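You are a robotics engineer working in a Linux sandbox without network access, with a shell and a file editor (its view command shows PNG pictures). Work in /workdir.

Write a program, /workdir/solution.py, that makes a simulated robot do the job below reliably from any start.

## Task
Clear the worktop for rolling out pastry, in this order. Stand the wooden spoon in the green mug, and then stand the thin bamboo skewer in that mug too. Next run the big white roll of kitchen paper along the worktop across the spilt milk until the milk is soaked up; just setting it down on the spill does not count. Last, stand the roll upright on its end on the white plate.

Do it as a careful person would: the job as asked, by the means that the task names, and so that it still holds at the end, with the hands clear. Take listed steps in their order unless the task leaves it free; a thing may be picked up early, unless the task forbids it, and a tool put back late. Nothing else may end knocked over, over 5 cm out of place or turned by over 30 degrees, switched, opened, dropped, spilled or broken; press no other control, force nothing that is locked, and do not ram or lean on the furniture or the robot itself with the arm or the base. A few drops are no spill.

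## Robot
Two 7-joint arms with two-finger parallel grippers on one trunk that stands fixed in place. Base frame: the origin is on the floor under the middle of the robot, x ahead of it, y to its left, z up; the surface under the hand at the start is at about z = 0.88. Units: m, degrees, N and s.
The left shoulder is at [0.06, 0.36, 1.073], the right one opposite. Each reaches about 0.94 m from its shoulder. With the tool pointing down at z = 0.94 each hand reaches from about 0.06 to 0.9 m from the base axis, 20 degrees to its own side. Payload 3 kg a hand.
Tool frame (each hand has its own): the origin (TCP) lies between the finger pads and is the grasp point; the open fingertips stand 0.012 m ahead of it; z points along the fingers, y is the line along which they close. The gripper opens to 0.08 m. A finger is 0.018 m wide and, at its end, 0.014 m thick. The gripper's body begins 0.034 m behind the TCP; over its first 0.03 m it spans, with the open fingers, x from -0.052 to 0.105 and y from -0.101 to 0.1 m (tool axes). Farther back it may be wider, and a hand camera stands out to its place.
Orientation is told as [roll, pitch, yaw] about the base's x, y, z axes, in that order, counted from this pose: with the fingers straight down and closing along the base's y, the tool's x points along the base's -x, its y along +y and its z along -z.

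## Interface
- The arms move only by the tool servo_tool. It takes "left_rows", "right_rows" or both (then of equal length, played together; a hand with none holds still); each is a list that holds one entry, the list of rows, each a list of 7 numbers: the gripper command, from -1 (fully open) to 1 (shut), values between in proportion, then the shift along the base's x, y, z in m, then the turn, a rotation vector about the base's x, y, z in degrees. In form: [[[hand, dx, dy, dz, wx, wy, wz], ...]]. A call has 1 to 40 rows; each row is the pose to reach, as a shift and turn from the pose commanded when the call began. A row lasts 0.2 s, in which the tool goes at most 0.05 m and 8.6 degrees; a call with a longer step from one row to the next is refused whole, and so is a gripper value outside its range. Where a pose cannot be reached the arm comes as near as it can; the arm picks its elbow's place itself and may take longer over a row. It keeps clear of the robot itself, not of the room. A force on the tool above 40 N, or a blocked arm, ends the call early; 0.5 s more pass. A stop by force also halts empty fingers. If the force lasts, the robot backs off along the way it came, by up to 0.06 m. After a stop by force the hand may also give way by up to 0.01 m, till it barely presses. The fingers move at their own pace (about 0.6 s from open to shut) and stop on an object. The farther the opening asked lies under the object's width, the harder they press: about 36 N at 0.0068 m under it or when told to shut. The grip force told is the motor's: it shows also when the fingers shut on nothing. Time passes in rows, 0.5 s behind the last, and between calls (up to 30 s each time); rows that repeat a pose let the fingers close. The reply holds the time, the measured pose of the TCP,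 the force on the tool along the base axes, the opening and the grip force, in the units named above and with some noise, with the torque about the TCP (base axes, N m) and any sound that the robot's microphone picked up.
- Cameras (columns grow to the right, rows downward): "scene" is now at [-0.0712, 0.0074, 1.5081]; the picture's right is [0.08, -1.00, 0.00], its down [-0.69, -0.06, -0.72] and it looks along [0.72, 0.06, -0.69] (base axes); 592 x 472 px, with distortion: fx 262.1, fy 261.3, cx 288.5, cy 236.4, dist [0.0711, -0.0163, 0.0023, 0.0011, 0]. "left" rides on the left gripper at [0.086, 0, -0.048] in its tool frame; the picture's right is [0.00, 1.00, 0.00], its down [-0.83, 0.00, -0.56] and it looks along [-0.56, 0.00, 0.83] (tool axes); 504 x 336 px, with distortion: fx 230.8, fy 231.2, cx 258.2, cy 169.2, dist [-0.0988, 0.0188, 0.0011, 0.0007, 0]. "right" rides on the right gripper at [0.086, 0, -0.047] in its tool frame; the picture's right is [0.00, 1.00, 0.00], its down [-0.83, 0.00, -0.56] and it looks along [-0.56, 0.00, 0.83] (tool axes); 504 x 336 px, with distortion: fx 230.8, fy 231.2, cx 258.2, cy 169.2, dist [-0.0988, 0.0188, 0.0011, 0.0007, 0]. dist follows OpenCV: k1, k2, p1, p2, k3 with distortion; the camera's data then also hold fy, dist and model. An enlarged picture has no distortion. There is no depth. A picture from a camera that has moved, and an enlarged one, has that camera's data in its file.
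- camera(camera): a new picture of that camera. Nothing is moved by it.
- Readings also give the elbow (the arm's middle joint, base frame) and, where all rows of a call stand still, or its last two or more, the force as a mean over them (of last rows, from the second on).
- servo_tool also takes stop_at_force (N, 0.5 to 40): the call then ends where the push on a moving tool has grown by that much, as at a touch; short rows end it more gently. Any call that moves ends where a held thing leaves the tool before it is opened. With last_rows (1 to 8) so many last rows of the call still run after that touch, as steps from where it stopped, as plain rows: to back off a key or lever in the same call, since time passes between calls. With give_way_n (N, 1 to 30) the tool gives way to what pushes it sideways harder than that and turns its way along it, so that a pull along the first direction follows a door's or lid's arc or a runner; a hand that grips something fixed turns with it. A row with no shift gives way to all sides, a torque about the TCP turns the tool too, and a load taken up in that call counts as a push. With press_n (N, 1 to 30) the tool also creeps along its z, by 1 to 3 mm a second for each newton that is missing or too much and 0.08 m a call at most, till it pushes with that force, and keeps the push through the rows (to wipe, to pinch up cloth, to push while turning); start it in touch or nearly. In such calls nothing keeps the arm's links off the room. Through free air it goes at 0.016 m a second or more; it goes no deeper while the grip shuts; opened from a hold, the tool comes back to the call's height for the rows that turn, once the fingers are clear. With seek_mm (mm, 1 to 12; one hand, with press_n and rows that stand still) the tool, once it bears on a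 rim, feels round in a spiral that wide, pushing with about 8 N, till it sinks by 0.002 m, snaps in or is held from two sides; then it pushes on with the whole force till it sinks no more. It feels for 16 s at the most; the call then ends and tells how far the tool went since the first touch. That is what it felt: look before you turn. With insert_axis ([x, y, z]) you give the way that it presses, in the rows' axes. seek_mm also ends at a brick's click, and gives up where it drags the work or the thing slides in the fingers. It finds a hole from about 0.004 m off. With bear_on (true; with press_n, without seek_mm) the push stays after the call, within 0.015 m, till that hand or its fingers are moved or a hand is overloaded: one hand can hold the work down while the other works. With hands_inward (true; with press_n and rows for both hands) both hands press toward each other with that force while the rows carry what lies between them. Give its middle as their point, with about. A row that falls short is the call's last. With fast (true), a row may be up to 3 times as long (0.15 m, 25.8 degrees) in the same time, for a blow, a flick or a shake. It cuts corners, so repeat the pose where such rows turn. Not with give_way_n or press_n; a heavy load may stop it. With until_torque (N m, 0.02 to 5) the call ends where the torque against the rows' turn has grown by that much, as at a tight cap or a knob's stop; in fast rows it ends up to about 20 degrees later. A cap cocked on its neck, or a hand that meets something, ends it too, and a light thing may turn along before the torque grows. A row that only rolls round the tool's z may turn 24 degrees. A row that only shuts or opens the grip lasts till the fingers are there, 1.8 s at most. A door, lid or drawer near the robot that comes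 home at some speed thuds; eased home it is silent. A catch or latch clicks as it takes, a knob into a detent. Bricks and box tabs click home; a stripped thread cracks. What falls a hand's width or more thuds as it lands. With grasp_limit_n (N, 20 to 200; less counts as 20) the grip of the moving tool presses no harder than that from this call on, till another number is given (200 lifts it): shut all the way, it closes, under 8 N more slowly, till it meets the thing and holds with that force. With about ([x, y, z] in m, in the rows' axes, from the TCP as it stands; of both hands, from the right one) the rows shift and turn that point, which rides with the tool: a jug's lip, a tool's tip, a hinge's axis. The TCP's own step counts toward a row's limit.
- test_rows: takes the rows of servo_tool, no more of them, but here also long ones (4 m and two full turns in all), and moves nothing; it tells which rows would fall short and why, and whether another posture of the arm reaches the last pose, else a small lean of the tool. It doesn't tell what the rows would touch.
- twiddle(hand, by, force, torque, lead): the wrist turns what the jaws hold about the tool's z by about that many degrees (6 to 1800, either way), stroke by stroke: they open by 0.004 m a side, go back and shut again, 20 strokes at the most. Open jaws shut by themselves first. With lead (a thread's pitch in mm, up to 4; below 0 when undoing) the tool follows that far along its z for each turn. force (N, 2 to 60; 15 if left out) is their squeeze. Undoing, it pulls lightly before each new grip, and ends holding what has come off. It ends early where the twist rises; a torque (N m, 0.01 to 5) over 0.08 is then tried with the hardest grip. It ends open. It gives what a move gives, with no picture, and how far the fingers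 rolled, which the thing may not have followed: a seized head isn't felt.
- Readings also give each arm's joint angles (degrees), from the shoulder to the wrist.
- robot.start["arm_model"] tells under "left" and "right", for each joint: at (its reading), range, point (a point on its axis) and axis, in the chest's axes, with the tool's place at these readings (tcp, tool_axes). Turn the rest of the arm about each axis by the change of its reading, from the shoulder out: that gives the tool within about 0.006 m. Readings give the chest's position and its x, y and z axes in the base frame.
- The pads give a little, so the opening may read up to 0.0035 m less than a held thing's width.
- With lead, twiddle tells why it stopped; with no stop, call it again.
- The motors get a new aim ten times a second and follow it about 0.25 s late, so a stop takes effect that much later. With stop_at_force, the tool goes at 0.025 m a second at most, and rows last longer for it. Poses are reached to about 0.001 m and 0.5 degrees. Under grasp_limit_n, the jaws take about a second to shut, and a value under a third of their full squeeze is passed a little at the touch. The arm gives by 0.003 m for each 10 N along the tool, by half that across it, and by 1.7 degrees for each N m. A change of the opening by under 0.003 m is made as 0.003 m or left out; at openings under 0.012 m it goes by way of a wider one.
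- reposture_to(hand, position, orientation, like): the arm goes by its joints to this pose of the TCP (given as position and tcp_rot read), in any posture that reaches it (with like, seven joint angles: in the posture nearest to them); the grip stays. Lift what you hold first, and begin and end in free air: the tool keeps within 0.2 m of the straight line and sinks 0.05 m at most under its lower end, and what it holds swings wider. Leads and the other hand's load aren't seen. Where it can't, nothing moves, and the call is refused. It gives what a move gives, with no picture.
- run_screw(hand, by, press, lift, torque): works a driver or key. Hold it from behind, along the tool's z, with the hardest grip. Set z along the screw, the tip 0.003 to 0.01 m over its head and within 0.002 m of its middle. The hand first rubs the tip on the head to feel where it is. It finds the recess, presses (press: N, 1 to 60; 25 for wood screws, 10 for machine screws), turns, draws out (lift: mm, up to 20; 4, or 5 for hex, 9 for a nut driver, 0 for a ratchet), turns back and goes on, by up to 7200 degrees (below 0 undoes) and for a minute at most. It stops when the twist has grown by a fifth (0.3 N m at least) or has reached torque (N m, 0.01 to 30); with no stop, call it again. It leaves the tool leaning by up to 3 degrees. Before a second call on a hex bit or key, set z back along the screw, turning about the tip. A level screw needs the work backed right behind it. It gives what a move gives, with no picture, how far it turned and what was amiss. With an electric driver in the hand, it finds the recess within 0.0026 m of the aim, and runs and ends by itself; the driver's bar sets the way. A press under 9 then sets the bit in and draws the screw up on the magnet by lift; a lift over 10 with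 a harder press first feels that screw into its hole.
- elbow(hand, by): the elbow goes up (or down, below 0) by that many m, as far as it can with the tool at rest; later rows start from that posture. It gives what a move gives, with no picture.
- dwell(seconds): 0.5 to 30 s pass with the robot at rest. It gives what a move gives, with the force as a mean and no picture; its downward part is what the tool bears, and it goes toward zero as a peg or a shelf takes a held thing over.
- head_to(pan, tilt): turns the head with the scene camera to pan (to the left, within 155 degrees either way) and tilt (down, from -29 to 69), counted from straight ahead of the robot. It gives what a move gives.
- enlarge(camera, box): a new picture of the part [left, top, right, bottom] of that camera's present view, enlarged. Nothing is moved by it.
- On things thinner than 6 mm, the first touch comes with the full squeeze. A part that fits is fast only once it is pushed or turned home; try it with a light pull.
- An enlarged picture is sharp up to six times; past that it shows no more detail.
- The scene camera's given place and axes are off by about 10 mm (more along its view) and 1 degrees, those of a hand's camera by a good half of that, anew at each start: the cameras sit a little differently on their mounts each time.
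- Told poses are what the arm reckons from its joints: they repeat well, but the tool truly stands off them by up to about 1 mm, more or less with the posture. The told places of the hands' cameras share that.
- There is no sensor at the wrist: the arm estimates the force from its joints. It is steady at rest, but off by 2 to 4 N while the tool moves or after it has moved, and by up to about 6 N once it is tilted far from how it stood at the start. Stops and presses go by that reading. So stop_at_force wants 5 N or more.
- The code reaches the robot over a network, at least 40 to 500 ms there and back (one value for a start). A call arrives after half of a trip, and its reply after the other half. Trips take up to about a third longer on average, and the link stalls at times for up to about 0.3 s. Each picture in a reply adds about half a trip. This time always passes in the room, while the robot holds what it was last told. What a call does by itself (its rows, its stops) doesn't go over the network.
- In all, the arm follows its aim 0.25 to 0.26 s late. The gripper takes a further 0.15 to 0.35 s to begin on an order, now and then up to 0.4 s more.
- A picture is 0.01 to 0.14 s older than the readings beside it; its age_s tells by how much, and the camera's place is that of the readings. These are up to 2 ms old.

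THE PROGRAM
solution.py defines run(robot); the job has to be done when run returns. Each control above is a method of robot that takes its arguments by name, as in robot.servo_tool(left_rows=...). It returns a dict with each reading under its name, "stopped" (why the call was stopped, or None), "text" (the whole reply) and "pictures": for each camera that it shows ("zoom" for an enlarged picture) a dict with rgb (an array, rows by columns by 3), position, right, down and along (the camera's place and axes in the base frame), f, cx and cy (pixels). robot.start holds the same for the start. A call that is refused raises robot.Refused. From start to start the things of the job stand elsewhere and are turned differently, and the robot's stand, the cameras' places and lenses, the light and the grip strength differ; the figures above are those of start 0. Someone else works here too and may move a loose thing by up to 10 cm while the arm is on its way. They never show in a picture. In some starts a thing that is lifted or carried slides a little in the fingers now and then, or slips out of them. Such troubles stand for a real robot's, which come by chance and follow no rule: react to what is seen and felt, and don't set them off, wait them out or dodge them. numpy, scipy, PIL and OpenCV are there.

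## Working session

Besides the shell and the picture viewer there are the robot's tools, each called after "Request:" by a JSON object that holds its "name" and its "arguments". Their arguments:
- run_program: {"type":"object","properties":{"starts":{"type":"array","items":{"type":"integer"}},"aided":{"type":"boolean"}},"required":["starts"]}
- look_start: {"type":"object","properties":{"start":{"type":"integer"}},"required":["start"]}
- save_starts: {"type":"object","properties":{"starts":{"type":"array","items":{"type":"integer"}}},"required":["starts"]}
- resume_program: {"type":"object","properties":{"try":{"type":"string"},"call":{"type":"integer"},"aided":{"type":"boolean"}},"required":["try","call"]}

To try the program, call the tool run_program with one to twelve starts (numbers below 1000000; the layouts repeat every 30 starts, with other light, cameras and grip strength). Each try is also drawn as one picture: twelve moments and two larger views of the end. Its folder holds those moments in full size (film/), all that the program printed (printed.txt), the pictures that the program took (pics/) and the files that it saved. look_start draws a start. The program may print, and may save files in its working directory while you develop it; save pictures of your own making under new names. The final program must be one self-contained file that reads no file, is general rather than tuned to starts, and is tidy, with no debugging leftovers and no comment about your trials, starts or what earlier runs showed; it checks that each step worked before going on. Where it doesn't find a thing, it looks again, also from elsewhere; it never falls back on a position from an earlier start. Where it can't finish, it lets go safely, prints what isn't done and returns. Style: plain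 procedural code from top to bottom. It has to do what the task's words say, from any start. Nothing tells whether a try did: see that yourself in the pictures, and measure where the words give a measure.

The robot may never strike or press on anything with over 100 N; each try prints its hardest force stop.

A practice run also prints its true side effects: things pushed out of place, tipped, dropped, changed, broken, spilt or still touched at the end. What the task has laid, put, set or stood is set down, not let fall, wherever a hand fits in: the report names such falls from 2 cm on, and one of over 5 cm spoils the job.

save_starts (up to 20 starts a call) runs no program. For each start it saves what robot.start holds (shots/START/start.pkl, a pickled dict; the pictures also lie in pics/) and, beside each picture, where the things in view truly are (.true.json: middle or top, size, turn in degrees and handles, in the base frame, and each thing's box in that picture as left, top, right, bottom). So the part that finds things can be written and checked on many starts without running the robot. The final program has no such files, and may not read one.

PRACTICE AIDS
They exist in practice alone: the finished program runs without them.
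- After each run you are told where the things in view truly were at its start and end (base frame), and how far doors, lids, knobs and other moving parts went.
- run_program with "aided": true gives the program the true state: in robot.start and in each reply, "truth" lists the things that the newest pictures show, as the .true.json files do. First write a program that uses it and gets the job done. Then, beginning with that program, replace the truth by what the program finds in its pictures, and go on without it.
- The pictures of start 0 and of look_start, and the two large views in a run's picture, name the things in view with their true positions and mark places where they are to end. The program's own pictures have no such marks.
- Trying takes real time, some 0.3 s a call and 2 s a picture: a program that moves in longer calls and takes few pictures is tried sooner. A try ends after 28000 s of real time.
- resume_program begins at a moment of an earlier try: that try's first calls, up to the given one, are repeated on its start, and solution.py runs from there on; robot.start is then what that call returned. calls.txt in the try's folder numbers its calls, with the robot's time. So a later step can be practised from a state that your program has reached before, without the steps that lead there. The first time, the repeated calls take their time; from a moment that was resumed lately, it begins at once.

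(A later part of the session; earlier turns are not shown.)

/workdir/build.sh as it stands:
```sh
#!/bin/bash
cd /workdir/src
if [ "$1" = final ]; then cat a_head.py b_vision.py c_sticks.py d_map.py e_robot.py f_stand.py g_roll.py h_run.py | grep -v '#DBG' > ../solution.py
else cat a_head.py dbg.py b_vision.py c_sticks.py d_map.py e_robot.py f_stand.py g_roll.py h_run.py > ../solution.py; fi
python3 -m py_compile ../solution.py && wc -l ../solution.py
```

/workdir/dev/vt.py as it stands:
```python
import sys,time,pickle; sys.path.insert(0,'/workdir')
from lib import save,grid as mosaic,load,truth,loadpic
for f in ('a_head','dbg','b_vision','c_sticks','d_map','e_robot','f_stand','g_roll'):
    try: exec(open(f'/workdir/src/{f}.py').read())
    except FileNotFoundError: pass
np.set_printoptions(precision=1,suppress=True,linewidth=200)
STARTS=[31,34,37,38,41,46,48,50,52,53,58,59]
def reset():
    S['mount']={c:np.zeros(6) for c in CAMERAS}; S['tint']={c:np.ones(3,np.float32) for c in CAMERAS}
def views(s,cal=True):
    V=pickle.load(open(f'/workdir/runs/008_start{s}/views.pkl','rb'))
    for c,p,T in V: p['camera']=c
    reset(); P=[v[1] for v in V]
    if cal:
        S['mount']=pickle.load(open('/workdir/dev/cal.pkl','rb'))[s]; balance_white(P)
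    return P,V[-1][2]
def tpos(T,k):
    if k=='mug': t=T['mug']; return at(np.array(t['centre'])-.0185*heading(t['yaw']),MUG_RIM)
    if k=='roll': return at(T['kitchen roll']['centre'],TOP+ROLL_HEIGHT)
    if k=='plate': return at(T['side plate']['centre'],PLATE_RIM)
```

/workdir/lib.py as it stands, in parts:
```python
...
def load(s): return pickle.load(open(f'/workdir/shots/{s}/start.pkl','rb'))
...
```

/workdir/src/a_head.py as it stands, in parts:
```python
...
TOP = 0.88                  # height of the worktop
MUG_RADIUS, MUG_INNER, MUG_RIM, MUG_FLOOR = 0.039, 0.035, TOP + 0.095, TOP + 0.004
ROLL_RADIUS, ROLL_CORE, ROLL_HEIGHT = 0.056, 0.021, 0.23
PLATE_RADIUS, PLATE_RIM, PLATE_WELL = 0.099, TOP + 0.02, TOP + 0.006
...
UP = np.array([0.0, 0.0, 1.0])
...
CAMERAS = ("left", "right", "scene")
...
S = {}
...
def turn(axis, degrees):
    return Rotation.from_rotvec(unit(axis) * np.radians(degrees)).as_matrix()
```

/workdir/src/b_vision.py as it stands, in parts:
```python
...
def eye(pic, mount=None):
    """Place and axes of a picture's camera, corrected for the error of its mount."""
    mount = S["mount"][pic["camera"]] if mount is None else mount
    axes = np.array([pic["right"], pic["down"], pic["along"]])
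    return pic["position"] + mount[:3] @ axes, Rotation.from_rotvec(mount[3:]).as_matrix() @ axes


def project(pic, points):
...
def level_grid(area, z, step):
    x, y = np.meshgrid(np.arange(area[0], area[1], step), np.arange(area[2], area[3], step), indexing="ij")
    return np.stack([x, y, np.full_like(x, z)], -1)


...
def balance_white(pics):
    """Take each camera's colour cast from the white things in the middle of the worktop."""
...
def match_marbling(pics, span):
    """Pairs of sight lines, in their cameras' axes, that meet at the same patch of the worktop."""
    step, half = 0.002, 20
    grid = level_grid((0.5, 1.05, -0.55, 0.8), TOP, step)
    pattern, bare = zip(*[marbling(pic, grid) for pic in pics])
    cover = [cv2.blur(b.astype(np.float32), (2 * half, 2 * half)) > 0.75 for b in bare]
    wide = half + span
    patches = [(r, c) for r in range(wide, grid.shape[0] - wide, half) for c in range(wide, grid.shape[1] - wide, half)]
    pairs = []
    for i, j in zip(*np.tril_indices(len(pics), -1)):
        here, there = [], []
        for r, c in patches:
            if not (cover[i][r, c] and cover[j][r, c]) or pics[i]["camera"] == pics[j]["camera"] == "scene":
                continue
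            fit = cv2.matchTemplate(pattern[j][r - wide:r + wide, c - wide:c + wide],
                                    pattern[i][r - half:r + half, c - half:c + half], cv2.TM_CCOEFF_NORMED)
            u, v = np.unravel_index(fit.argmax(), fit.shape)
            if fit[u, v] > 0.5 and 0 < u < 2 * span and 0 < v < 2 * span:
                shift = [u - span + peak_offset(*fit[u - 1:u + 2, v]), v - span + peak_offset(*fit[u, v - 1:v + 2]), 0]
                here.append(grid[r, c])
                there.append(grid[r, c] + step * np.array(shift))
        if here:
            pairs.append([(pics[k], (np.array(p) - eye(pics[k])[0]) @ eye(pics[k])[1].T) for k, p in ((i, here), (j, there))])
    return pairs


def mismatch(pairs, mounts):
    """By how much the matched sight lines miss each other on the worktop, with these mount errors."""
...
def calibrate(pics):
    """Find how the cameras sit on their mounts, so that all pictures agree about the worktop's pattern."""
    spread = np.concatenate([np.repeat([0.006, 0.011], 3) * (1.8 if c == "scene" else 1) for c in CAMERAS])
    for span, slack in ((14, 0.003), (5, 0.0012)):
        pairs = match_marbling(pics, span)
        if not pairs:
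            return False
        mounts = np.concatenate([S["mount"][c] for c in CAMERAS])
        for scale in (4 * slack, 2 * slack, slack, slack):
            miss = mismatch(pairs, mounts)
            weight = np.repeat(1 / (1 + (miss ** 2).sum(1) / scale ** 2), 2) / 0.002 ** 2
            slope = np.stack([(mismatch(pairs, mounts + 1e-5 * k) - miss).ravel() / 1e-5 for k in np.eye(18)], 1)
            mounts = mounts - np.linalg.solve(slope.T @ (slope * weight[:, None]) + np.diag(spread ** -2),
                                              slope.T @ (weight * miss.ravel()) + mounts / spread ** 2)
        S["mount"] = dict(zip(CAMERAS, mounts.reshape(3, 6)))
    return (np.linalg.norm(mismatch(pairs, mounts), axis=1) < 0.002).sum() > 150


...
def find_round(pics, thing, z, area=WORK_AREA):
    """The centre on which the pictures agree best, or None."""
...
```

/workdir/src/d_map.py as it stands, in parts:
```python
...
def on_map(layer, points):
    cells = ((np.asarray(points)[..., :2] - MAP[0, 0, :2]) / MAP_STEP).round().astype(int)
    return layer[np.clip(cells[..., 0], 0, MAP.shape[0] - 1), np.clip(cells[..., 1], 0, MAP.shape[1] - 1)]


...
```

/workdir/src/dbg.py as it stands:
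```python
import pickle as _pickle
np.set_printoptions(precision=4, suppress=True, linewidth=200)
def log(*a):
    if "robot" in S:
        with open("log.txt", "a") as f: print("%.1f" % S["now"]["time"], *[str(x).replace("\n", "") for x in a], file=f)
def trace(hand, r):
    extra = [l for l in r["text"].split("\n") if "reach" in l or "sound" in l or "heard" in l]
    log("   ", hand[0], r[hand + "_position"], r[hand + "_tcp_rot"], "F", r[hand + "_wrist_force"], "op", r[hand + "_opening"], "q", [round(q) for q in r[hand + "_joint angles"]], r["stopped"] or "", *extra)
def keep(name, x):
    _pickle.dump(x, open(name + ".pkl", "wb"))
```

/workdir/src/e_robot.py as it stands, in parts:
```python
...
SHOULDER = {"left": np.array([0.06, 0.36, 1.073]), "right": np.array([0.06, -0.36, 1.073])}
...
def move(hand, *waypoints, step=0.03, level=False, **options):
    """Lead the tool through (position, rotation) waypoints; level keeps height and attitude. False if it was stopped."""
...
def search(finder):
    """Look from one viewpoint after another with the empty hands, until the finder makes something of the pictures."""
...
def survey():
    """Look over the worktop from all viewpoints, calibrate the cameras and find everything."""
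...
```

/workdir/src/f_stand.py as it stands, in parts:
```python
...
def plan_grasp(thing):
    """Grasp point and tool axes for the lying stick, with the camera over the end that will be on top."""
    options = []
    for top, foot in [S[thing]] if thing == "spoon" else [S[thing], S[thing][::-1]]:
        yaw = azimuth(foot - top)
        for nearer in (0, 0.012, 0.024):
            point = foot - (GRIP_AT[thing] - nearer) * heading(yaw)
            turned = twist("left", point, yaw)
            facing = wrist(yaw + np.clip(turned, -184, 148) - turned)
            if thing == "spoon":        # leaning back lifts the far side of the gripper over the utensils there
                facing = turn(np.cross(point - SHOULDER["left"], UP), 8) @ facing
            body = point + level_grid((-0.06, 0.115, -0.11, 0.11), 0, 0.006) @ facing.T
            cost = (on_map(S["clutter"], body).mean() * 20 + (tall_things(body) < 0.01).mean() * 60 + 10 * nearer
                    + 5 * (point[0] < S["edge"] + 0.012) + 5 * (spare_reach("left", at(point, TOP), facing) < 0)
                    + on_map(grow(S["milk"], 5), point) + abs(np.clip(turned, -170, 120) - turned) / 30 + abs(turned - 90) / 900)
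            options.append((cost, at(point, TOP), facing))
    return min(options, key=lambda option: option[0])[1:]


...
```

View /workdir/runs/012_start62/film.png

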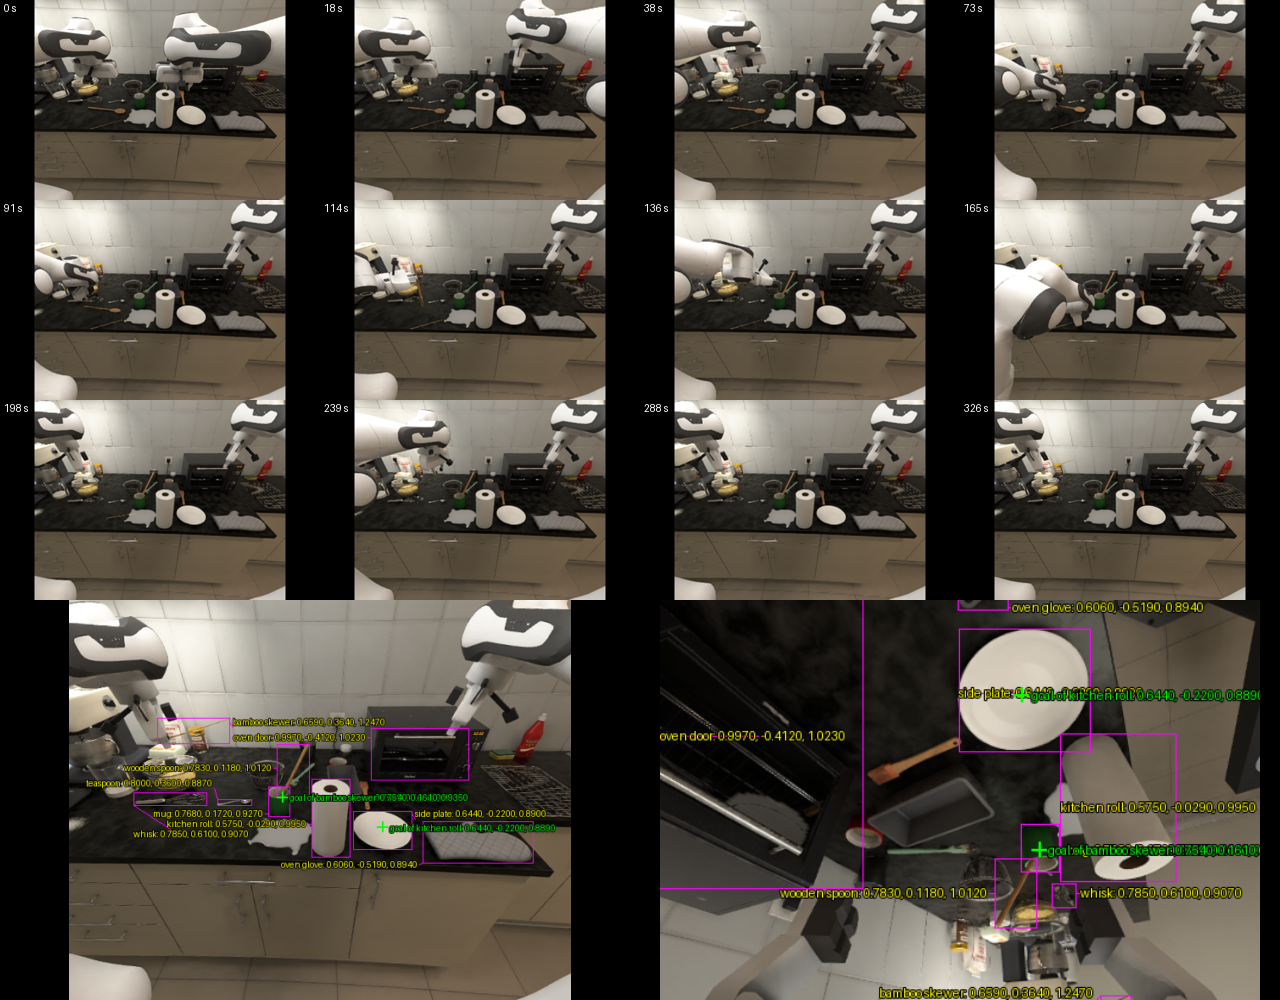

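```bash
cd /workdir && for d in runs/011_start* runs/012_start6[14568]; do echo $d; grep -E "held (spoon|skewer)|left the tool" $d/log.txt | sed -e 's/array//g' -e 's/  */ /g' | awk '{printf "   %s\n",substr($0,1,90)}' ; done | head -70; ./lg 011 37 60 100 all | head -14
```

```text
runs/011_start0
   83.1 held spoon (([-0.216 , -0. , 0.0076]), ([0.9998, 0. , 0.0206]))
   88.2 held spoon (([-0.219 , 0. , 0.0077]), ([ 0.9998, -0. , 0.0178]))
   134.9 held skewer (([-0.1673, -0. , 0.0116]), ([ 1. , 0. , -0.0066]))
   140.8 held skewer (([-0.1674, 0. , 0.0106]), ([ 1. , -0. , -0.0018]))
runs/011_start31
   88.8 held spoon (([-0.198 , -0. , -0.0182]), ([0.9899, 0. , 0.1415]))
   93.5 held spoon (([-0.212 , 0. , -0.0199]), ([0.9899, 0. , 0.1419]))
   95.5 held spoon (([-0.2111, 0. , -0.02 ]), ([0.9893, 0. , 0.1461]))
   152.1 held skewer (([-0.1644, 0. , 0.0101]), ([ 1. , -0. , -0.001]))
   156.8 held skewer (([-0.1634, 0. , 0.0093]), ([ 1. , -0. , 0.0002]))
runs/011_start37
   83.7 held spoon (([-0.2211, -0. , 0.0558]), ([ 0.9788, -0. , -0.2051]))
   89.0 held spoon (([-0.2246, -0. , 0.0519]), ([ 0.9843, 0. , -0.1765]))
   216.1 held skewer (([-0.1688, 0. , 0.0102]), ([ 1. , -0. , 0.0096]))
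   218.9 l [0.768, 0.3634, 1.1785] [-89.3, 89.8, 51.5] F [3.9, 1.3, -0.1] op 0.0 q [52, 26, -
runs/011_start58
   82.2 held spoon (([-0.1951, 0. , 0.1197]), ([ 0.8821, -0. , -0.4711]))
   87.2 held spoon (([-0.2035, -0. , 0.1216]), ([ 0.8835, 0. , -0.4684]))
   132.0 held skewer (([-0.168 , 0. , 0.0105]), ([ 1. , -0. , 0.0003]))
   136.7 held skewer (([-0.1674, -0. , 0.0099]), ([ 1. , 0. , -0.0058]))
runs/012_start61
   95.3 held spoon (([-0.1907, -0. , 0.1195]), ([ 0.883 , 0. , -0.4694]))
   101.0 held spoon (([-0.1926, 0. , 0.12 ]), ([ 0.8828, -0. , -0.4698]))
   183.3 held skewer (([-0.1678, 0. , 0.0106]), ([ 0.9999, -0. , -0.016 ]))
   189.4 held skewer (([-0.168 , 0. , 0.0105]), ([ 1. , -0. , -0.0006]))
runs/012_start64
   79.8 held spoon (([-0.225, -0. , 0.004]), ([0.9991, 0. , 0.0418]))
   86.2 held spoon (([-0.2209, -0. , 0.0047]), ([0.9996, 0. , 0.0295]))
   139.0 held skewer (([-0.17 , 0. , 0.0108]), ([ 0.9999, -0. , 0.0114]))
   145.8 held skewer (([-0.1695, 0. , 0.0104]), ([ 0.9999, -0. , 0.012 ]))
runs/012_start65
   80.4 held spoon (([-0.2149, 0. , 0.0062]), ([ 0.9996, -0. , 0.0266]))
   85.6 held spoon (([-0.216, 0. , 0.009]), ([ 0.9998, -0. , 0.0195]))
   138.0 held skewer (([-0.1654, 0. , 0.0105]), ([ 1. , -0. , -0.0006]))
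   144.5 held skewer (([-0.2003, 0. , 0.0127]), ([ 1. , -0. , -0.003]))
   146.4 held skewer (([-0.1653, 0. , 0.0127]), ([ 1. , -0. , -0.0071]))
   148.4 held skewer (([-0.1653, 0. , 0.0126]), ([ 1. , 0. , -0.0015]))
runs/012_start66
   102.6 held spoon (([-0.2187, 0. , 0.0153]), ([ 0.9999, 0. , -0.0149]))
   108.6 held spoon (([-0.2223, -0. , 0.0158]), ([ 0.9998, 0. , -0.0199]))
   171.3 held skewer (([-0.168 , -0. , 0.0109]), ([1. , 0. , 0.0052]))
   177.5 held skewer (([-0.1744, -0. , 0.0104]), ([1. , 0. , 0.0026]))
runs/012_start68
   96.7 held spoon (([-0.2188, 0. , 0.0148]), ([ 0.9999, -0. , -0.0168]))
   101.5 held spoon (([-0.2223, -0. , 0.0139]), ([ 0.9999, 0. , -0.0112]))
   155.2 held skewer (([-0.1695, -0. , 0.0105]), ([ 1. , 0. , -0.0002]))
   160.2 held skewer (([-0.168 , -0. , 0.0097]), ([ 1. , -0. , 0.005]))
61.2 l [0.6903,0.4887,1.0] [7.8,1.0,-87.3] F [1.7,-0.9,-0.3] op 0.0356 q [-22,17,12,110,-4,46,-96] 
61.2 lying spoon [[0.6878 0.5568 0.887 ] [0.6999 0.259 0.887 ]]
64.2 l [0.6916,0.4831,0.9154] [7.8,1.3,-87.7] F [1.2,-0.9,0.2] op 0.0356 q [-21,24,10,112,-7,36,-94] 
64.2 low look [[0.6886 0.5617 0.887 ] [0.6992 0.2639 0.887 ]]
66.7 l [0.6909,0.4834,0.8969] [7.8,1.3,-87.6] F [0.7,-0.4,1.0] op 0.0356 q [-21,26,10,113,-8,34,-94] 
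68.5 l [0.6903,0.483,0.896] [8.2,1.3,-87.6] F [0.1,-0.6,-0.9] op 0.0108 q [-21,26,10,113,-8,33,-94] 
70.2 l [0.6904,0.4828,0.9267] [8.3,1.4,-87.6] F [1.7,-1.0,-1.1] op 0.0108 q [-21,23,11,113,-7,36,-94] 
75.2 l [0.5679,0.4607,1.0092] [-0.1,-0.1,10.6] F [0.6,-1.4,0.5] op 0.0108 q [-19,-1,8,129,0,52,-1] 
78.6 l [0.6678,0.3793,1.0103] [-0.2,0.1,90.5] F [0.8,-1.7,-0.9] op 0.0108 q [-10,14,9,110,-2,56,90] 
83.7 l [0.6659,0.3793,1.1939] [-59.1,89.7,92.1] F [3.9,2.4,-1.0] op 0.0108 q [-17,-9,8,132,125,50,44] 
83.7 locate mug [0.9634 0.377 0.975 ] 1.5
83.7 held spoon (([-0.2211,-0. , 0.0558]),([ 0.9788,-0. ,-0.2051]))
89.0 l [0.9559,0.3814,1.2379] [1.6,78.2,152.6] F [3.7,1.8,-1.3] op 0.0108 q [-6,46,5,51,74,31,97] 
89.0 locate mug [0.9635 0.377 0.975 ] 0.1
```

```bash
cd /workdir && for d in runs/011_start* runs/012_start*; do echo -n "$d "; grep -E " l \[" $d/log.txt | awk '{for(i=1;i<=NF;i++) if($i=="op" && $(i+1)<0.02) printf "%s\n", $(i+1)}' | sort | uniq -c | tr '\n' ' ' | sed 's/  */ /g'; echo; done
cat > dev/t6.py <<'E'
exec(open('/workdir/dev/vt.py').read())
import glob
np.set_printoptions(precision=4)
for d in sys.argv[1:]:
    P=pickle.load(open(d+'/survey.pkl','rb')); reset(); balance_white(P); t=time.time(); ok=calibrate(P)
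    pairs=match_marbling(P,5); m=np.concatenate([S['mount'][c] for c in CAMERAS])
    sc=[p for p in pairs if 'scene' in (p[0][0]['camera'],p[1][0]['camera'])]
    n=(np.linalg.norm(mismatch(sc,m),axis=1)<0.002).sum() if sc else 0
    print(d,ok,round(time.time()-t,1),'scene inliers',n,'all',len(mismatch(pairs,m)),S['mount']['scene'][:3],np.degrees(S['mount']['scene'][3:]))
    for th,z in (('mug',MUG_RIM),('roll',TOP+ROLL_HEIGHT),('plate',PLATE_RIM)):
        a=find_round([p for p in P if p['camera']=='scene'],th,z); b=find_round([p for p in P if p['camera']!='scene'][1::3],th,z)
        print('    ',th,None if a is None or b is None else (1000*(a-b))[:2].round(1),end='')
    print()
E
python3 dev/t6.py runs/012_start6[1-4]
```

```text
runs/011_start0  8 0.0023 10 0.0109 
runs/011_start31  8 0.0027 13 0.0111 
runs/011_start37  1 0.0 4 0.0025 9 0.0108 
runs/011_start58  8 0.0026 11 0.0111 
runs/012_start37  4 0.0 9 0.0108 
runs/012_start61  9 0.0024 12 0.0111 
runs/012_start62  3 0.0 8 0.0024 2 0.0108 11 0.0111 
runs/012_start63  11 0.0106 7 0.0108 87 0.0109 34 0.0111 
runs/012_start64  9 0.0026 11 0.0112 
runs/012_start65  11 0.0023 10 0.0109 
runs/012_start66  8 0.0025 10 0.0111 
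runs/012_start68  4 0.0022 4 0.0024 7 0.011 3 0.0112 
runs/012_start61 True 4.6 scene inliers 841 all 3042 [-0.0049 -0.0024  0.0148] [ 0.2373  0.2336 -0.3446]
     mug [0.  0.5]     roll [ 0.3 -0.5]     plate [-0.  -0.2]
runs/012_start62 True 3.7 scene inliers 506 all 2079 [ 0.0051 -0.0027  0.0215] [-0.4703 -0.4215 -0.1246]
     mug [ 0.1 -0.2]     roll [-1.4  0.6]     plate [0.2 0.5]
runs/012_start63 True 3.8 scene inliers 0 all 1833 [0. 0. 0.] [0. 0. 0.]
     mug [66.2 -6.3]     roll [ 44.7 -15.6]     plate None
runs/012_start64 True 4.6 scene inliers 926 all 3086 [ 0.0082  0.0039 -0.0032] [0.1041 0.0455 0.5986]
     mug [-0.2 -0. ]     roll [-1.2  0.9]     plate [-0.   0.4]
```

```bash
cd /workdir && python3 - <<'E'
def sub(f,a,b):
    s=open('src/'+f).read(); assert s.count(a)==1,(f,a,s.count(a)); open('src/'+f,'w').write(s.replace(a,b))
sub('b_vision.py','''    grid = level_grid((0.5, 1.05, -0.55, 0.8), TOP, step)
''','''    grid = level_grid(np.array([0.52, 1.03, -0.53, 0.78]) + span * step * np.array([-1, 1, -1, 1]), TOP, step)
''')
sub('b_vision.py','for span, slack in ((14, 0.003), (5, 0.0012)):','for span, slack in ((55, 0.012), (14, 0.003), (5, 0.0012)):')
sub('b_vision.py','''    return (np.linalg.norm(mismatch(pairs, mounts), axis=1) < 0.002).sum() > 150
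''','''    agreeing = np.linalg.norm(mismatch(pairs, mounts), axis=1) < 0.002
    cameras = np.vstack([[(a["camera"], b["camera"])] * len(lines) for (a, lines), (b, _) in pairs])
    return all((agreeing & (cameras == camera).any(1)).sum() > 40 for camera in CAMERAS)
''')
E
cat > dev/t7.py <<'E'
exec(open('/workdir/dev/vt.py').read())
np.set_printoptions(precision=2)
rng=np.random.default_rng(int(sys.argv[1]))
for d in sys.argv[2:]:
  ref=None
  for k in range(3):
    P=pickle.load(open(d+'/survey.pkl','rb')); reset()
    ex={c:np.zeros(3) for c in CAMERAS}
    if k:
        ex={'scene':np.radians([rng.choice([-1,1])*2.5,rng.normal()*1.5,rng.normal()*1.5]),'left':np.radians(rng.normal(size=3)*1.2),'right':np.radians(rng.normal(size=3)*1.2)}
        for p in P:
            ax=Rotation.from_rotvec(ex[p['camera']]).as_matrix()@eye(p,mounts[p['camera']]*[1,1,1,1,1,1])[1]
            p['right'],p['down'],p['along']=ax
    balance_white(P); t=time.time(); ok=calibrate(P); t=time.time()-t
    pts=np.array([[0.85,0.1,0.975],[0.65,-0.1,1.11],[0.65,0.4,0.88]])
    uv=[project(p,pts)/p['f']*np.linalg.norm(pts-eye(p)[0],axis=1)[:,None]*1000 for p in (P[1],P[3],P[2])]
    if k==0: ref=uv; mounts=dict(S['mount'])
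    print(d[-7:],k,ok,round(t,1),np.degrees(S['mount']['scene'][3:]),'dev mm',[round(np.abs(a-b).max(),1) for a,b in zip(uv,ref)])
E
(python3 dev/t7.py 1 runs/012_start6[1-4] > /tmp/a.txt &  python3 dev/t7.py 2 runs/012_start6[568] runs/012_start37 > /tmp/b.txt; wait); cat /tmp/a.txt /tmp/b.txt; python3 dev/t6.py runs/012_start63
```

```text
start61 0 True 5.6 [ 0.24  0.21 -0.34] dev mm [np.float64(0.0), np.float64(0.0), np.float64(0.0)]
start61 1 True 5.2 [ 2.5  -1.23 -0.5 ] dev mm [np.float64(0.0), np.float64(0.0), np.float64(0.0)]
start61 2 True 5.7 [-2.5  -0.44 -0.04] dev mm [np.float64(0.0), np.float64(0.0), np.float64(0.0)]
start62 0 True 4.9 [-0.47 -0.39 -0.12] dev mm [np.float64(0.0), np.float64(0.0), np.float64(0.0)]
start62 1 True 4.7 [2.49 1.17 0.39] dev mm [np.float64(0.0), np.float64(0.1), np.float64(0.0)]
start62 2 True 4.6 [2.5  0.26 0.64] dev mm [np.float64(0.0), np.float64(0.1), np.float64(0.0)]
start63 0 True 4.7 [ 1.96 -0.11 -0.24] dev mm [np.float64(0.0), np.float64(0.0), np.float64(0.0)]
start63 1 True 4.9 [-2.49 -0.99  0.77] dev mm [np.float64(0.0), np.float64(0.1), np.float64(0.0)]
start63 2 True 4.8 [-2.49  1.41  0.15] dev mm [np.float64(0.0), np.float64(0.0), np.float64(0.0)]
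start64 0 True 5.0 [0.11 0.05 0.6 ] dev mm [np.float64(0.0), np.float64(0.0), np.float64(0.0)]
start64 1 True 5.4 [-2.5  -1.09  0.75] dev mm [np.float64(0.0), np.float64(0.1), np.float64(0.0)]
start64 2 True 5.3 [ 2.5  -0.08 -0.41] dev mm [np.float64(0.0), np.float64(0.0), np.float64(0.0)]
start65 0 True 5.0 [ 0.37  0.05 -0.2 ] dev mm [np.float64(0.0), np.float64(0.0), np.float64(0.0)]
start65 1 True 4.8 [-2.49  0.78  0.62] dev mm [np.float64(0.0), np.float64(0.0), np.float64(0.1)]
start65 2 True 4.6 [ 2.5   0.83 -1.46] dev mm [np.float64(0.0), np.float64(0.0), np.float64(0.0)]
start66 0 True 4.8 [-0.    1.42 -0.96] dev mm [np.float64(0.0), np.float64(0.0), np.float64(0.0)]
start66 1 True 4.6 [-2.5  -0.18  1.34] dev mm [np.float64(0.1), np.float64(0.1), np.float64(0.0)]
start66 2 True 4.6 [-2.49 -3.07  2.46] dev mm [np.float64(0.1), np.float64(0.1), np.float64(0.2)]
start68 0 True 4.6 [ 0.42  0.34 -0.14] dev mm [np.float64(0.0), np.float64(0.0), np.float64(0.0)]
start68 1 True 4.7 [-2.5  -0.43  0.25] dev mm [np.float64(0.0), np.float64(0.0), np.float64(0.0)]
start68 2 True 4.8 [-2.5   1.61  0.85] dev mm [np.float64(0.1), np.float64(0.0), np.float64(0.1)]
start37 0 True 4.9 [-0.1   0.5   1.27] dev mm [np.float64(0.0), np.float64(0.0), np.float64(0.0)]
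start37 1 True 5.1 [-2.5  -0.23 -1.82] dev mm [np.float64(0.0), np.float64(0.0), np.float64(0.0)]
start37 2 True 5.4 [ 2.5  -0.97  0.3 ] dev mm [np.float64(0.0), np.float64(0.0), np.float64(0.0)]
runs/012_start63 True 5.2 scene inliers 608 all 2433 [-0.0136 -0.004  -0.0061] [ 1.9608 -0.1057 -0.2444]
     mug [-0.5 -0.1]     roll [-1.7  0.3]     plate [-0.3 -0.2]
```

```bash
cd /workdir && cat > ed.py <<'E'
def sub(f,a,b):
    s=open('/workdir/src/'+f).read(); assert s.count(a)==1,(f,a,s.count(a)); open('/workdir/src/'+f,'w').write(s.replace(a,b))
def func(f,name,text):
    """replace top-level function name by text"""
    import re
    s=open('/workdir/src/'+f).read()
    m=re.search(r'^def %s\(.*?(?=^\S|\Z)'%name,s,re.S|re.M) 
    i=m.start(); j=i+len(re.match(r'def .*\n(?:[ \t].*\n|\n)*',s[i:]).group(0))
    open('/workdir/src/'+f,'w').write(s[:i]+(text.strip('\n')+'\n\n\n' if text.strip() else '')+s[j:])
E
python3 - <<'E'
from ed import *
sub('f_stand.py','''            if thing == "spoon":        # leaning back lifts the far side of the gripper over the utensils there
                facing = turn(np.cross(point - SHOULDER["left"], UP), 8) @ facing
            body = point + level_grid((-0.06, 0.115, -0.11, 0.11), 0, 0.006) @ facing.T
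''','''            body = point + level_grid((-0.06, 0.115, -0.11, 0.11), 0, 0.006) @ facing.T
            if thing == "spoon" and on_map(S["clutter"], body).sum() > 5:      # leaning back lifts the gripper over utensils
                facing = turn(np.cross(point - SHOULDER["left"], UP), 6) @ facing
''')
sub('f_stand.py','''    if thing == "spoon":
        move("left", (point + 0.0165 * UP, facing), step=0.003, stop_at_force=8)
    else:
        move("left", (point + 0.016 * UP, facing), step=0.004, stop_at_force=8)
        move("left", (point + 0.009 * UP, facing), step=0.002, stop_at_force=5)
''','''    move("left", (point + 0.018 * UP, facing), step=0.004, stop_at_force=8)
    move("left", (point + 0.009 * UP, facing), step=0.002, stop_at_force=5)
''')
sub('dbg.py','"op", r[hand + "_opening"],','"op", r[hand + "_opening"], r[hand + "_grasp_force"],')
E
./build.sh
```

```text
1158 ../solution.py
```

Request:
{"name": "run_program", "arguments": {"starts": [37,58,61,62]}}

```text
start 37: the program ran to its end; ended at 348 s after 228 calls; force stops 1, the hardest at 40 N; side effects: none; picture: runs/013_start37/film.png
truly, at the start (base frame, m): wooden spoon middle [0.693, 0.414, 0.888], turned -88.0 degrees; mug middle [0.978, 0.366, 0.927], turned -41.0 degrees; bamboo skewer middle [0.587, 0.25, 0.882], turned -97.0 degrees; kitchen roll middle [0.679, -0.105, 0.995], turned -169.0 degrees; side plate middle [0.69, -0.3, 0.89], turned -90.0 degrees
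truly, at the end (base frame, m): wooden spoon middle [1.009, 0.353, 1.012], turned 151.0 degrees; mug middle [0.978, 0.366, 0.927], turned -41.0 degrees; bamboo skewer middle [0.997, 0.379, 0.974], turned 147.0 degrees; kitchen roll middle [0.689, -0.3, 1.001], turned -171.0 degrees; side plate middle [0.69, -0.3, 0.89], turned -90.0 degrees; oven glove middle [0.656, -0.569, 0.894], turned -86.0 degrees; whisk middle [0.835, 0.56, 0.907], turned -87.0 degrees
truly, parts that move: baking cupboard drawer slides from 0 (shut) to 475 (open) mm: 0 at the start, 0 to 0 on the way, 0 at the end; top tool cabinet drawer slides from 0 (shut) to 475 (open) mm: 0 at the start, 0 to 0 on the way, 0 at the end; oven door turns from 0 (shut) to 88 (open) degrees: -0 at the start, -0 to -0 on the way, -0 at the end
The job is done.

start 58: the program ran to its end; ended at 345 s after 226 calls; force stops 0; side effects: none; picture: runs/013_start58/film.png
truly, at the start (base frame, m): wooden spoon middle [0.737, 0.481, 0.888], turned -95.0 degrees; mug middle [0.818, 0.11, 0.927], turned -13.0 degrees; bamboo skewer middle [0.644, 0.38, 0.882], turned -123.0 degrees; kitchen roll middle [0.653, -0.216, 0.995], turned 14.0 degrees; side plate middle [0.886, -0.394, 0.89], turned 95.0 degrees
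truly, at the end (base frame, m): wooden spoon middle [0.828, 0.07, 1.012], turned 121.0 degrees; mug middle [0.818, 0.11, 0.927], turned -13.0 degrees; bamboo skewer middle [0.805, 0.08, 0.976], turned -41.0 degrees; kitchen roll middle [0.882, -0.389, 1.001], turned 18.0 degrees; side plate middle [0.886, -0.394, 0.89], turned 95.0 degrees; oven glove middle [0.656, -0.569, 0.894], turned -86.0 degrees; whisk middle [0.835, 0.56, 0.907], turned -87.0 degrees
truly, parts that move: top tool cabinet drawer slides from 0 (shut) to 475 (open) mm: 0 at the start, 0 to 0 on the way, 0 at the end; baking cupboard drawer slides from 0 (shut) to 475 (open) mm: 0 at the start, 0 to 0 on the way, 0 at the end; second tool cabinet drawer slides from 0 (shut) to 475 (open) mm: 0 at the start, 0 to 0 on the way, 0 at the end; oven door turns from 0 (shut) to 88 (open) degrees: -0 at the start, -0 to -0 on the way, -0 at the end; oven temperature dial turns from 0 (shut) to 270 (open) degrees: 0 at the start, 0 to 0 on the way, 0 at the end; oven timer dial turns from 0 (shut) to 270 (open) degrees: 0 at the start, 0 to 0 on the way, 0 at the end
The job is done.

start 61: the program ran to its end; ended at 290 s after 162 calls; force stops 0; side effects: none; picture: runs/013_start61/film.png
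truly, at the start (base frame, m): wooden spoon middle [0.601, 0.543, 0.888], turned -145.0 degrees; mug middle [0.801, 0.113, 0.927], turned -98.0 degrees; bamboo skewer middle [0.572, 0.326, 0.882], turned 80.0 degrees; kitchen roll middle [0.578, -0.075, 0.995], turned -151.0 degrees; side plate middle [0.64, -0.3, 0.89], turned -90.0 degrees
truly, at the end (base frame, m): wooden spoon middle [0.831, 0.087, 1.012], turned 121.0 degrees; mug middle [0.801, 0.113, 0.927], turned -98.0 degrees; bamboo skewer middle [0.833, 0.116, 0.973], turned 116.0 degrees; kitchen roll middle [0.639, -0.3, 1.001], turned -152.0 degrees; side plate middle [0.64, -0.3, 0.89], turned -90.0 degrees; whisk middle [0.785, 0.56, 0.907], turned -87.0 degrees; oven door middle [0.997, -0.462, 1.023], turned to -0.0 degrees (shut 0.0, open 88.0); teaspoon middle [0.8, 0.31, 0.887], turned -82.0 degrees; oven glove middle [0.606, -0.569, 0.894], turned -86.0 degrees
truly, parts that move: oven door turns from 0 (shut) to 88 (open) degrees: -0 at the start, -0 to -0 on the way, -0 at the end; top tool cabinet drawer slides from 0 (shut) to 475 (open) mm: 0 at the start, 0 to 0 on the way, 0 at the end; second tool cabinet drawer slides from 0 (shut) to 475 (open) mm: 0 at the start, 0 to 0 on the way, 0 at the end; baking cupboard drawer slides from 0 (shut) to 475 (open) mm: 0 at the start, 0 to 0 on the way, 0 at the end
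The job is done.

start 62: the program ran to its end; ended at 274 s after 168 calls; force stops 0; side effects: none; picture: runs/013_start62/film.png
truly, at the start (base frame, m): wooden spoon middle [0.688, 0.407, 0.888], turned -98.0 degrees; mug middle [0.768, 0.172, 0.927], turned 39.0 degrees; bamboo skewer middle [0.545, 0.349, 0.882], turned -64.0 degrees; kitchen roll middle [0.575, -0.029, 0.995], turned 18.0 degrees; side plate middle [0.644, -0.22, 0.89], turned -86.0 degrees; teaspoon middle [0.8, 0.36, 0.887], turned -82.0 degrees
truly, at the end (base frame, m): wooden spoon middle [0.78, 0.116, 1.012], turned 123.0 degrees; mug middle [0.768, 0.172, 0.927], turned 39.0 degrees; bamboo skewer middle [0.78, 0.137, 0.98], turned -92.0 degrees; kitchen roll middle [0.646, -0.221, 1.001], turned 18.0 degrees; side plate middle [0.644, -0.22, 0.89], turned -86.0 degrees; oven glove middle [0.606, -0.519, 0.894], turned -86.0 degrees; teaspoon middle [0.8, 0.36, 0.887], turned -82.0 degrees; oven door middle [0.997, -0.412, 1.023], turned to -0.0 degrees (shut 0.0, open 88.0); whisk middle [0.785, 0.61, 0.907], turned -87.0 degrees
truly, parts that move: oven door turns from 0 (shut) to 88 (open) degrees: -0 at the start, -0 to -0 on the way, -0 at the end; baking cupboard drawer slides from 0 (shut) to 475 (open) mm: 0 at the start, 0 to 0 on the way, 0 at the end
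Not done: keep the skewer standing in the mug
```

```bash
cd /workdir && for s in 37 58 61 62; do echo == $s; ./lg 013 $s 40 999 | grep -E "held|left the|attempt|stopped|OOR|REFUSED|standing" | cut -c1-190; done
```

```text
== 37
69.7 l [0.6905,0.4828,0.8924] [0.0,0.0,-87.5] F [0.3,-0.5,0.4] op 0.0245 3.3 q [-21,29,11,106,-7,46,-94] stopped in row 1 (left hand): the force on the tool passed its limit at 40 N (the rea
69.7 attempt spoon False False
89.2 l [0.6902,0.484,0.8927] [-0.1,0.2,-87.5] F [1.8,-0.5,-0.3] op 0.0356 0.0 q [-21,29,10,106,-7,46,-94] stopped in row 6 (left hand): FORCE 
106.0 held spoon (([-0.2109, 0. , 0.0832]),([ 0.9432,-0. ,-0.3321]))
111.3 held spoon (([-0.2098, 0. , 0.0826]),([ 0.945,-0. ,-0.327]))
121.1 l [0.9814,0.3677,1.1237] [0.2,60.8,151.3] F [2.6,-0.1,-0.8] op 0.0112 43.6 q [3,64,-20,33,69,42,118] left OOR: row 15 (row 15: joint 7 at its end (1 is at the shoulder); short by 0.004
121.1 attempt spoon True True
126.0 standing spoon [-0.5 0.9475 1. ]
162.0 l [0.6348,0.2642,0.8928] [-0.2,-0.2,75.9] F [1.3,-0.1,0.1] op 0.0364 0.0 q [-12,21,22,120,-12,40,94] stopped in row 5 (left hand): FORCE 
171.2 l [0.6664,0.3454,1.0955] [0.8,51.9,120.1] F [3.4,-0.7,0.1] op 0.0 32.7 q [-28,3,20,120,62,55,74] stopped in row 13 (left hand): the held thing left the tool 
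171.2 attempt skewer True False
175.2 standing skewer [-0.3767 -0. -0. ]
185.1 standing skewer [-0.2007 -0.0001 -0. ]
198.5 l [0.6622,0.3619,0.8929] [-0.4,0.0,-62.4] F [0.9,-0.6,0.3] op 0.036 0.1 q [-17,24,17,115,-10,42,-56] stopped in row 6 (left hand): FORCE 
214.8 held skewer (([-0.168 , 0. , 0.0111]),([ 1. ,-0. , 0.0085]))
220.2 held skewer (([-0.1683, 0. , 0.0134]),([ 1. ,-0. ,-0.0088]))
230.0 attempt skewer True True
232.8 l [0.9759,0.4004,1.0607] [-0.1,82.1,141.1] F [3.0,1.3,0.7] op 0.0403 0.0 q [-8,86,1,6,80,47,95] left OOR: row 2 (row 2: joint 4 at its end (1 is at the shoulder); short by 0.008 m and 
232.8 standing skewer [-0.3619 0.9788 0.9954]
235.3 l [0.9745,0.4015,1.0975] [0.9,81.9,141.6] F [3.3,2.4,-0.5] op 0.0403 0.0 q [-8,83,-7,7,86,49,98] left OOR: row 2 (row 2: joint 4 at its end (1 is at the shoulder); short by 0.038 m and
239.9 l [0.9559,0.4011,1.2105] [0.8,79.7,140.1] F [4.1,1.8,0.8] op 0.0522 0.0 q [-8,75,-18,6,87,54,109] left OOR: row 4 (row 4: joint 4 at its end (1 is at the shoulder); short by 0.008 m an
241.4 l [0.9534,0.3931,1.2094] [0.8,78.3,138.5] F [3.3,1.5,-0.4] op 0.0522 0.0 q [-8,74,-18,6,87,56,110] left OOR: row 2 (row 2: joint 4 at its end (1 is at the shoulder); short by 0.012 m a
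242.6 l [0.9506,0.3861,1.2081] [-0.1,77.3,136.3] F [3.6,2.0,-1.1] op 0.0522 0.0 q [-8,75,-18,6,86,58,110] left OOR: row 3 (row 3: joint 4 at its end (1 is at the shoulder); short by 0.005 m 
244.7 l [0.9499,0.3886,1.2085] [-0.1,77.3,136.3] F [4.0,0.4,0.4] op 0.0522 0.1 q [-8,75,-18,6,86,58,110] left OOR: row 1 (row 1: joint 4 at its end (1 is at the shoulder); short by 0.006 m a
245.5 l [0.9475,0.3922,1.2137] [-0.1,77.3,136.3] F [3.6,1.2,0.4] op 0.0522 0.1 q [-9,74,-18,5,86,58,111] left OOR: row 1 (row 1: joint 4 at its end (1 is at the shoulder); short by 0.008 m a
249.0 l [0.8862,0.3903,1.214] [0.4,51.9,122.2] F [4.6,-0.7,-0.3] op 0.0522 0.0 q [-8,59,-19,22,66,84,109] left OOR: row 7 (row 7: the arm is stretched; short by 0.004 m and 2.0 degrees)
272.1 l [0.6469,-0.082,1.085] [-0.1,-0.3,53.3] F [0.6,-0.2,-0.4] op 0.0274 43.3 q [53,39,-26,64,16,81,83] stopped in row 5 (left hand): FORCE 
333.9 r [0.6558,-0.3147,1.091] [0.3,-0.2,-65.9] F [-0.4,-1.0,-2.9] op 0.0274 43.0 q [8,8,-4,106,0,66,70] stopped in row 13 (right hand): FORCE 
345.1 standing spoon [-0.5 0.8451 1. ]
345.1 standing skewer [-0.3812 0.9854 0.9977]
== 58
68.2 l [0.7436,0.5528,0.8958] [6.1,1.7,-94.1] F [0.1,1.8,0.4] op 0.0356 0.0 q [-19,37,4,94,-3,43,-108] stopped in row 4 (left hand): FORCE 
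84.6 held spoon (([-0.2165, 0. , 0.0333]),([ 0.9941,-0. ,-0.1084]))
89.3 held spoon (([-0.2231, 0. , 0.0306]),([ 0.996 , 0. ,-0.0895]))
102.2 l [0.8339,0.0613,1.0947] [0.1,60.9,121.6] F [-1.3,3.5,2.5] op 0.0111 25.5 q [12,36,8,79,69,34,89] stopped in row 7 (left hand): FORCE 
102.2 attempt spoon True True
106.2 standing spoon [0.8927 0.9983 0.9997]
130.8 l [0.6088,0.326,0.8923] [0.1,0.0,57.3] F [-0.3,2.8,0.6] op 0.0361 0.2 q [4,16,-1,127,0,37,61] stopped in row 6 (left hand): FORCE 
139.7 l [0.6663,0.3466,1.0817] [-0.2,44.2,105.5] F [-0.8,2.9,1.8] op 0.0 19.3 q [-7,8,-2,112,50,65,71] stopped in row 9 (left hand): the held thing left the tool 
139.7 attempt skewer True False
143.6 standing skewer [-0.0003 0. 0.3646]
152.7 standing skewer [-0.0003 -0.0001 0.4096]
170.0 l [0.6832,0.2862,0.8922] [0.2,0.0,103.2] F [-0.8,0.4,0.5] op 0.036 0.1 q [9,26,-3,110,2,44,109] stopped in row 6 (left hand): FORCE 
180.8 held skewer (([-0.1664,-0. , 0.0105]),([1. ,0. ,0.0007]))
185.5 held skewer (([-0.1664, 0. , 0.01 ]),([ 1. ,-0. ,-0.0034]))
194.5 attempt skewer True True
198.5 standing skewer [0.1426 0.3166 0.3282]
228.6 r [0.6163,-0.2238,1.0842] [0.1,-0.1,-76.7] F [0.8,-0.4,2.1] op 0.0305 23.6 q [10,4,4,112,0,64,91] stopped in row 5 (right hand): FORCE 
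283.0 l [0.6019,-0.0803,1.0843] [0.2,0.1,51.1] F [-0.9,2.2,0.3] op 0.0297 25.3 q [30,28,12,78,-6,75,93] stopped in row 5 (left hand): FORCE 
331.8 r [0.8299,-0.4187,1.0917] [7.1,0.0,-65.8] F [0.5,-0.8,2.1] op 0.0296 21.6 q [6,43,-20,55,18,78,55] stopped in row 13 (right hand): FORCE 
342.7 standing spoon [0.8973 0.9979 1. ]
342.7 standing skewer [-0.0055 0.1607 0.1756]
== 61
75.5 l [0.6571,0.5819,0.892] [0.1,-0.3,-145.0] F [-1.4,1.0,0.6] op 0.0362 0.0 q [-25,28,5,107,-3,45,-163] stopped in row 6 (left hand): FORCE 
95.3 held spoon (([-0.2125, 0. , 0.0062]),([ 1. ,-0. ,-0.0067]))
101.0 held spoon (([-0.2193, 0. , 0.0054]),([ 1. ,-0. , 0.0048]))
115.6 l [0.8383,0.078,1.0874] [0.2,66.3,123.2] F [-2.0,-3.0,-1.6] op 0.0113 30.3 q [8,36,11,81,79,33,78] stopped in row 7 (left hand): FORCE 
115.6 attempt spoon True True
119.9 standing spoon [0.8909 0.9987 0.9999]
148.2 l [0.5593,0.2632,0.8922] [-0.1,0.0,80.0] F [0.0,-0.3,-0.6] op 0.0362 0.0 q [1,10,10,136,-3,34,93] stopped in row 6 (left hand): FORCE 
159.6 held skewer (([-0.1664, 0. , 0.01 ]),([ 1. ,-0. ,-0.0002]))
165.3 held skewer (([-0.167 ,-0. , 0.0107]),([ 1. , 0. ,-0.0039]))
175.8 attempt skewer True True
180.1 standing skewer [-0.0474 0.8796 0.9792]
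213.5 l [0.5487,-0.0508,1.0839] [-0.2,0.2,50.1] F [-0.3,1.5,1.2] op 0.0292 28.7 q [25,16,17,96,-5,68,93] stopped in row 4 (left hand): FORCE 
273.7 r [0.6055,-0.3165,1.0902] [0.0,0.2,-63.6] F [0.2,-1.9,-2.4] op 0.03 29.5 q [6,-1,-2,117,0,64,68] stopped in row 13 (right hand): FORCE 
285.2 standing spoon [0.8907 0.9986 0.9991]
285.2 standing skewer [-0.0571 0.3812 0.8645]
== 62
69.6 l [0.6981,0.4745,0.896] [5.7,1.9,-97.9] F [-1.0,0.1,-0.6] op 0.0362 0.1 q [-16,27,6,110,-5,37,-105] stopped in row 4 (left hand): FORCE 
86.4 held spoon (([-0.2082,-0. , 0.0498]),([ 0.984, 0. ,-0.178]))
91.0 held spoon (([-0.2184, 0. , 0.0496]),([ 0.9853,-0. ,-0.1706]))
104.3 l [0.7875,0.1079,1.0926] [-0.1,56.0,123.9] F [-2.0,1.3,-2.4] op 0.0108 42.5 q [2,25,17,95,63,29,90] stopped in row 7 (left hand): FORCE 
104.3 attempt spoon True True
108.4 standing spoon [0.8923 0.9998 0.9999]
135.3 l [0.5737,0.2907,0.8925] [0.2,-0.1,116.1] F [0.4,-0.6,-0.4] op 0.0359 0.0 q [-110,-24,118,132,34,41,100] stopped in row 5 (left hand): FORCE 
149.0 held skewer (([-0.1687, 0. , 0.0116]),([ 1. ,-0. ,-0.0037]))
153.6 held skewer (([-0.1734,-0. , 0.0107]),([ 1. , 0. ,-0.0042]))
163.1 attempt skewer True True
167.2 standing skewer [0.0239 0.1518 0.3049]
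182.9 standing skewer [-0.0282 0.2887 0.3001]
203.4 l [0.5439,-0.0065,1.084] [-0.2,-0.2,52.8] F [-1.0,0.7,-2.5] op 0.0284 42.1 q [10,11,29,104,-6,66,94] stopped in row 5 (left hand): FORCE 
260.4 r [0.6127,-0.2395,1.0948] [0.3,-0.2,-59.3] F [0.4,0.1,1.1] op 0.0284 41.7 q [12,2,0,113,0,65,72] stopped in row 11 (right hand): FORCE 
270.4 standing spoon [0.8926 0.9999 1. ]
270.4 standing skewer [-0.0026 0.071 0.2795]
```

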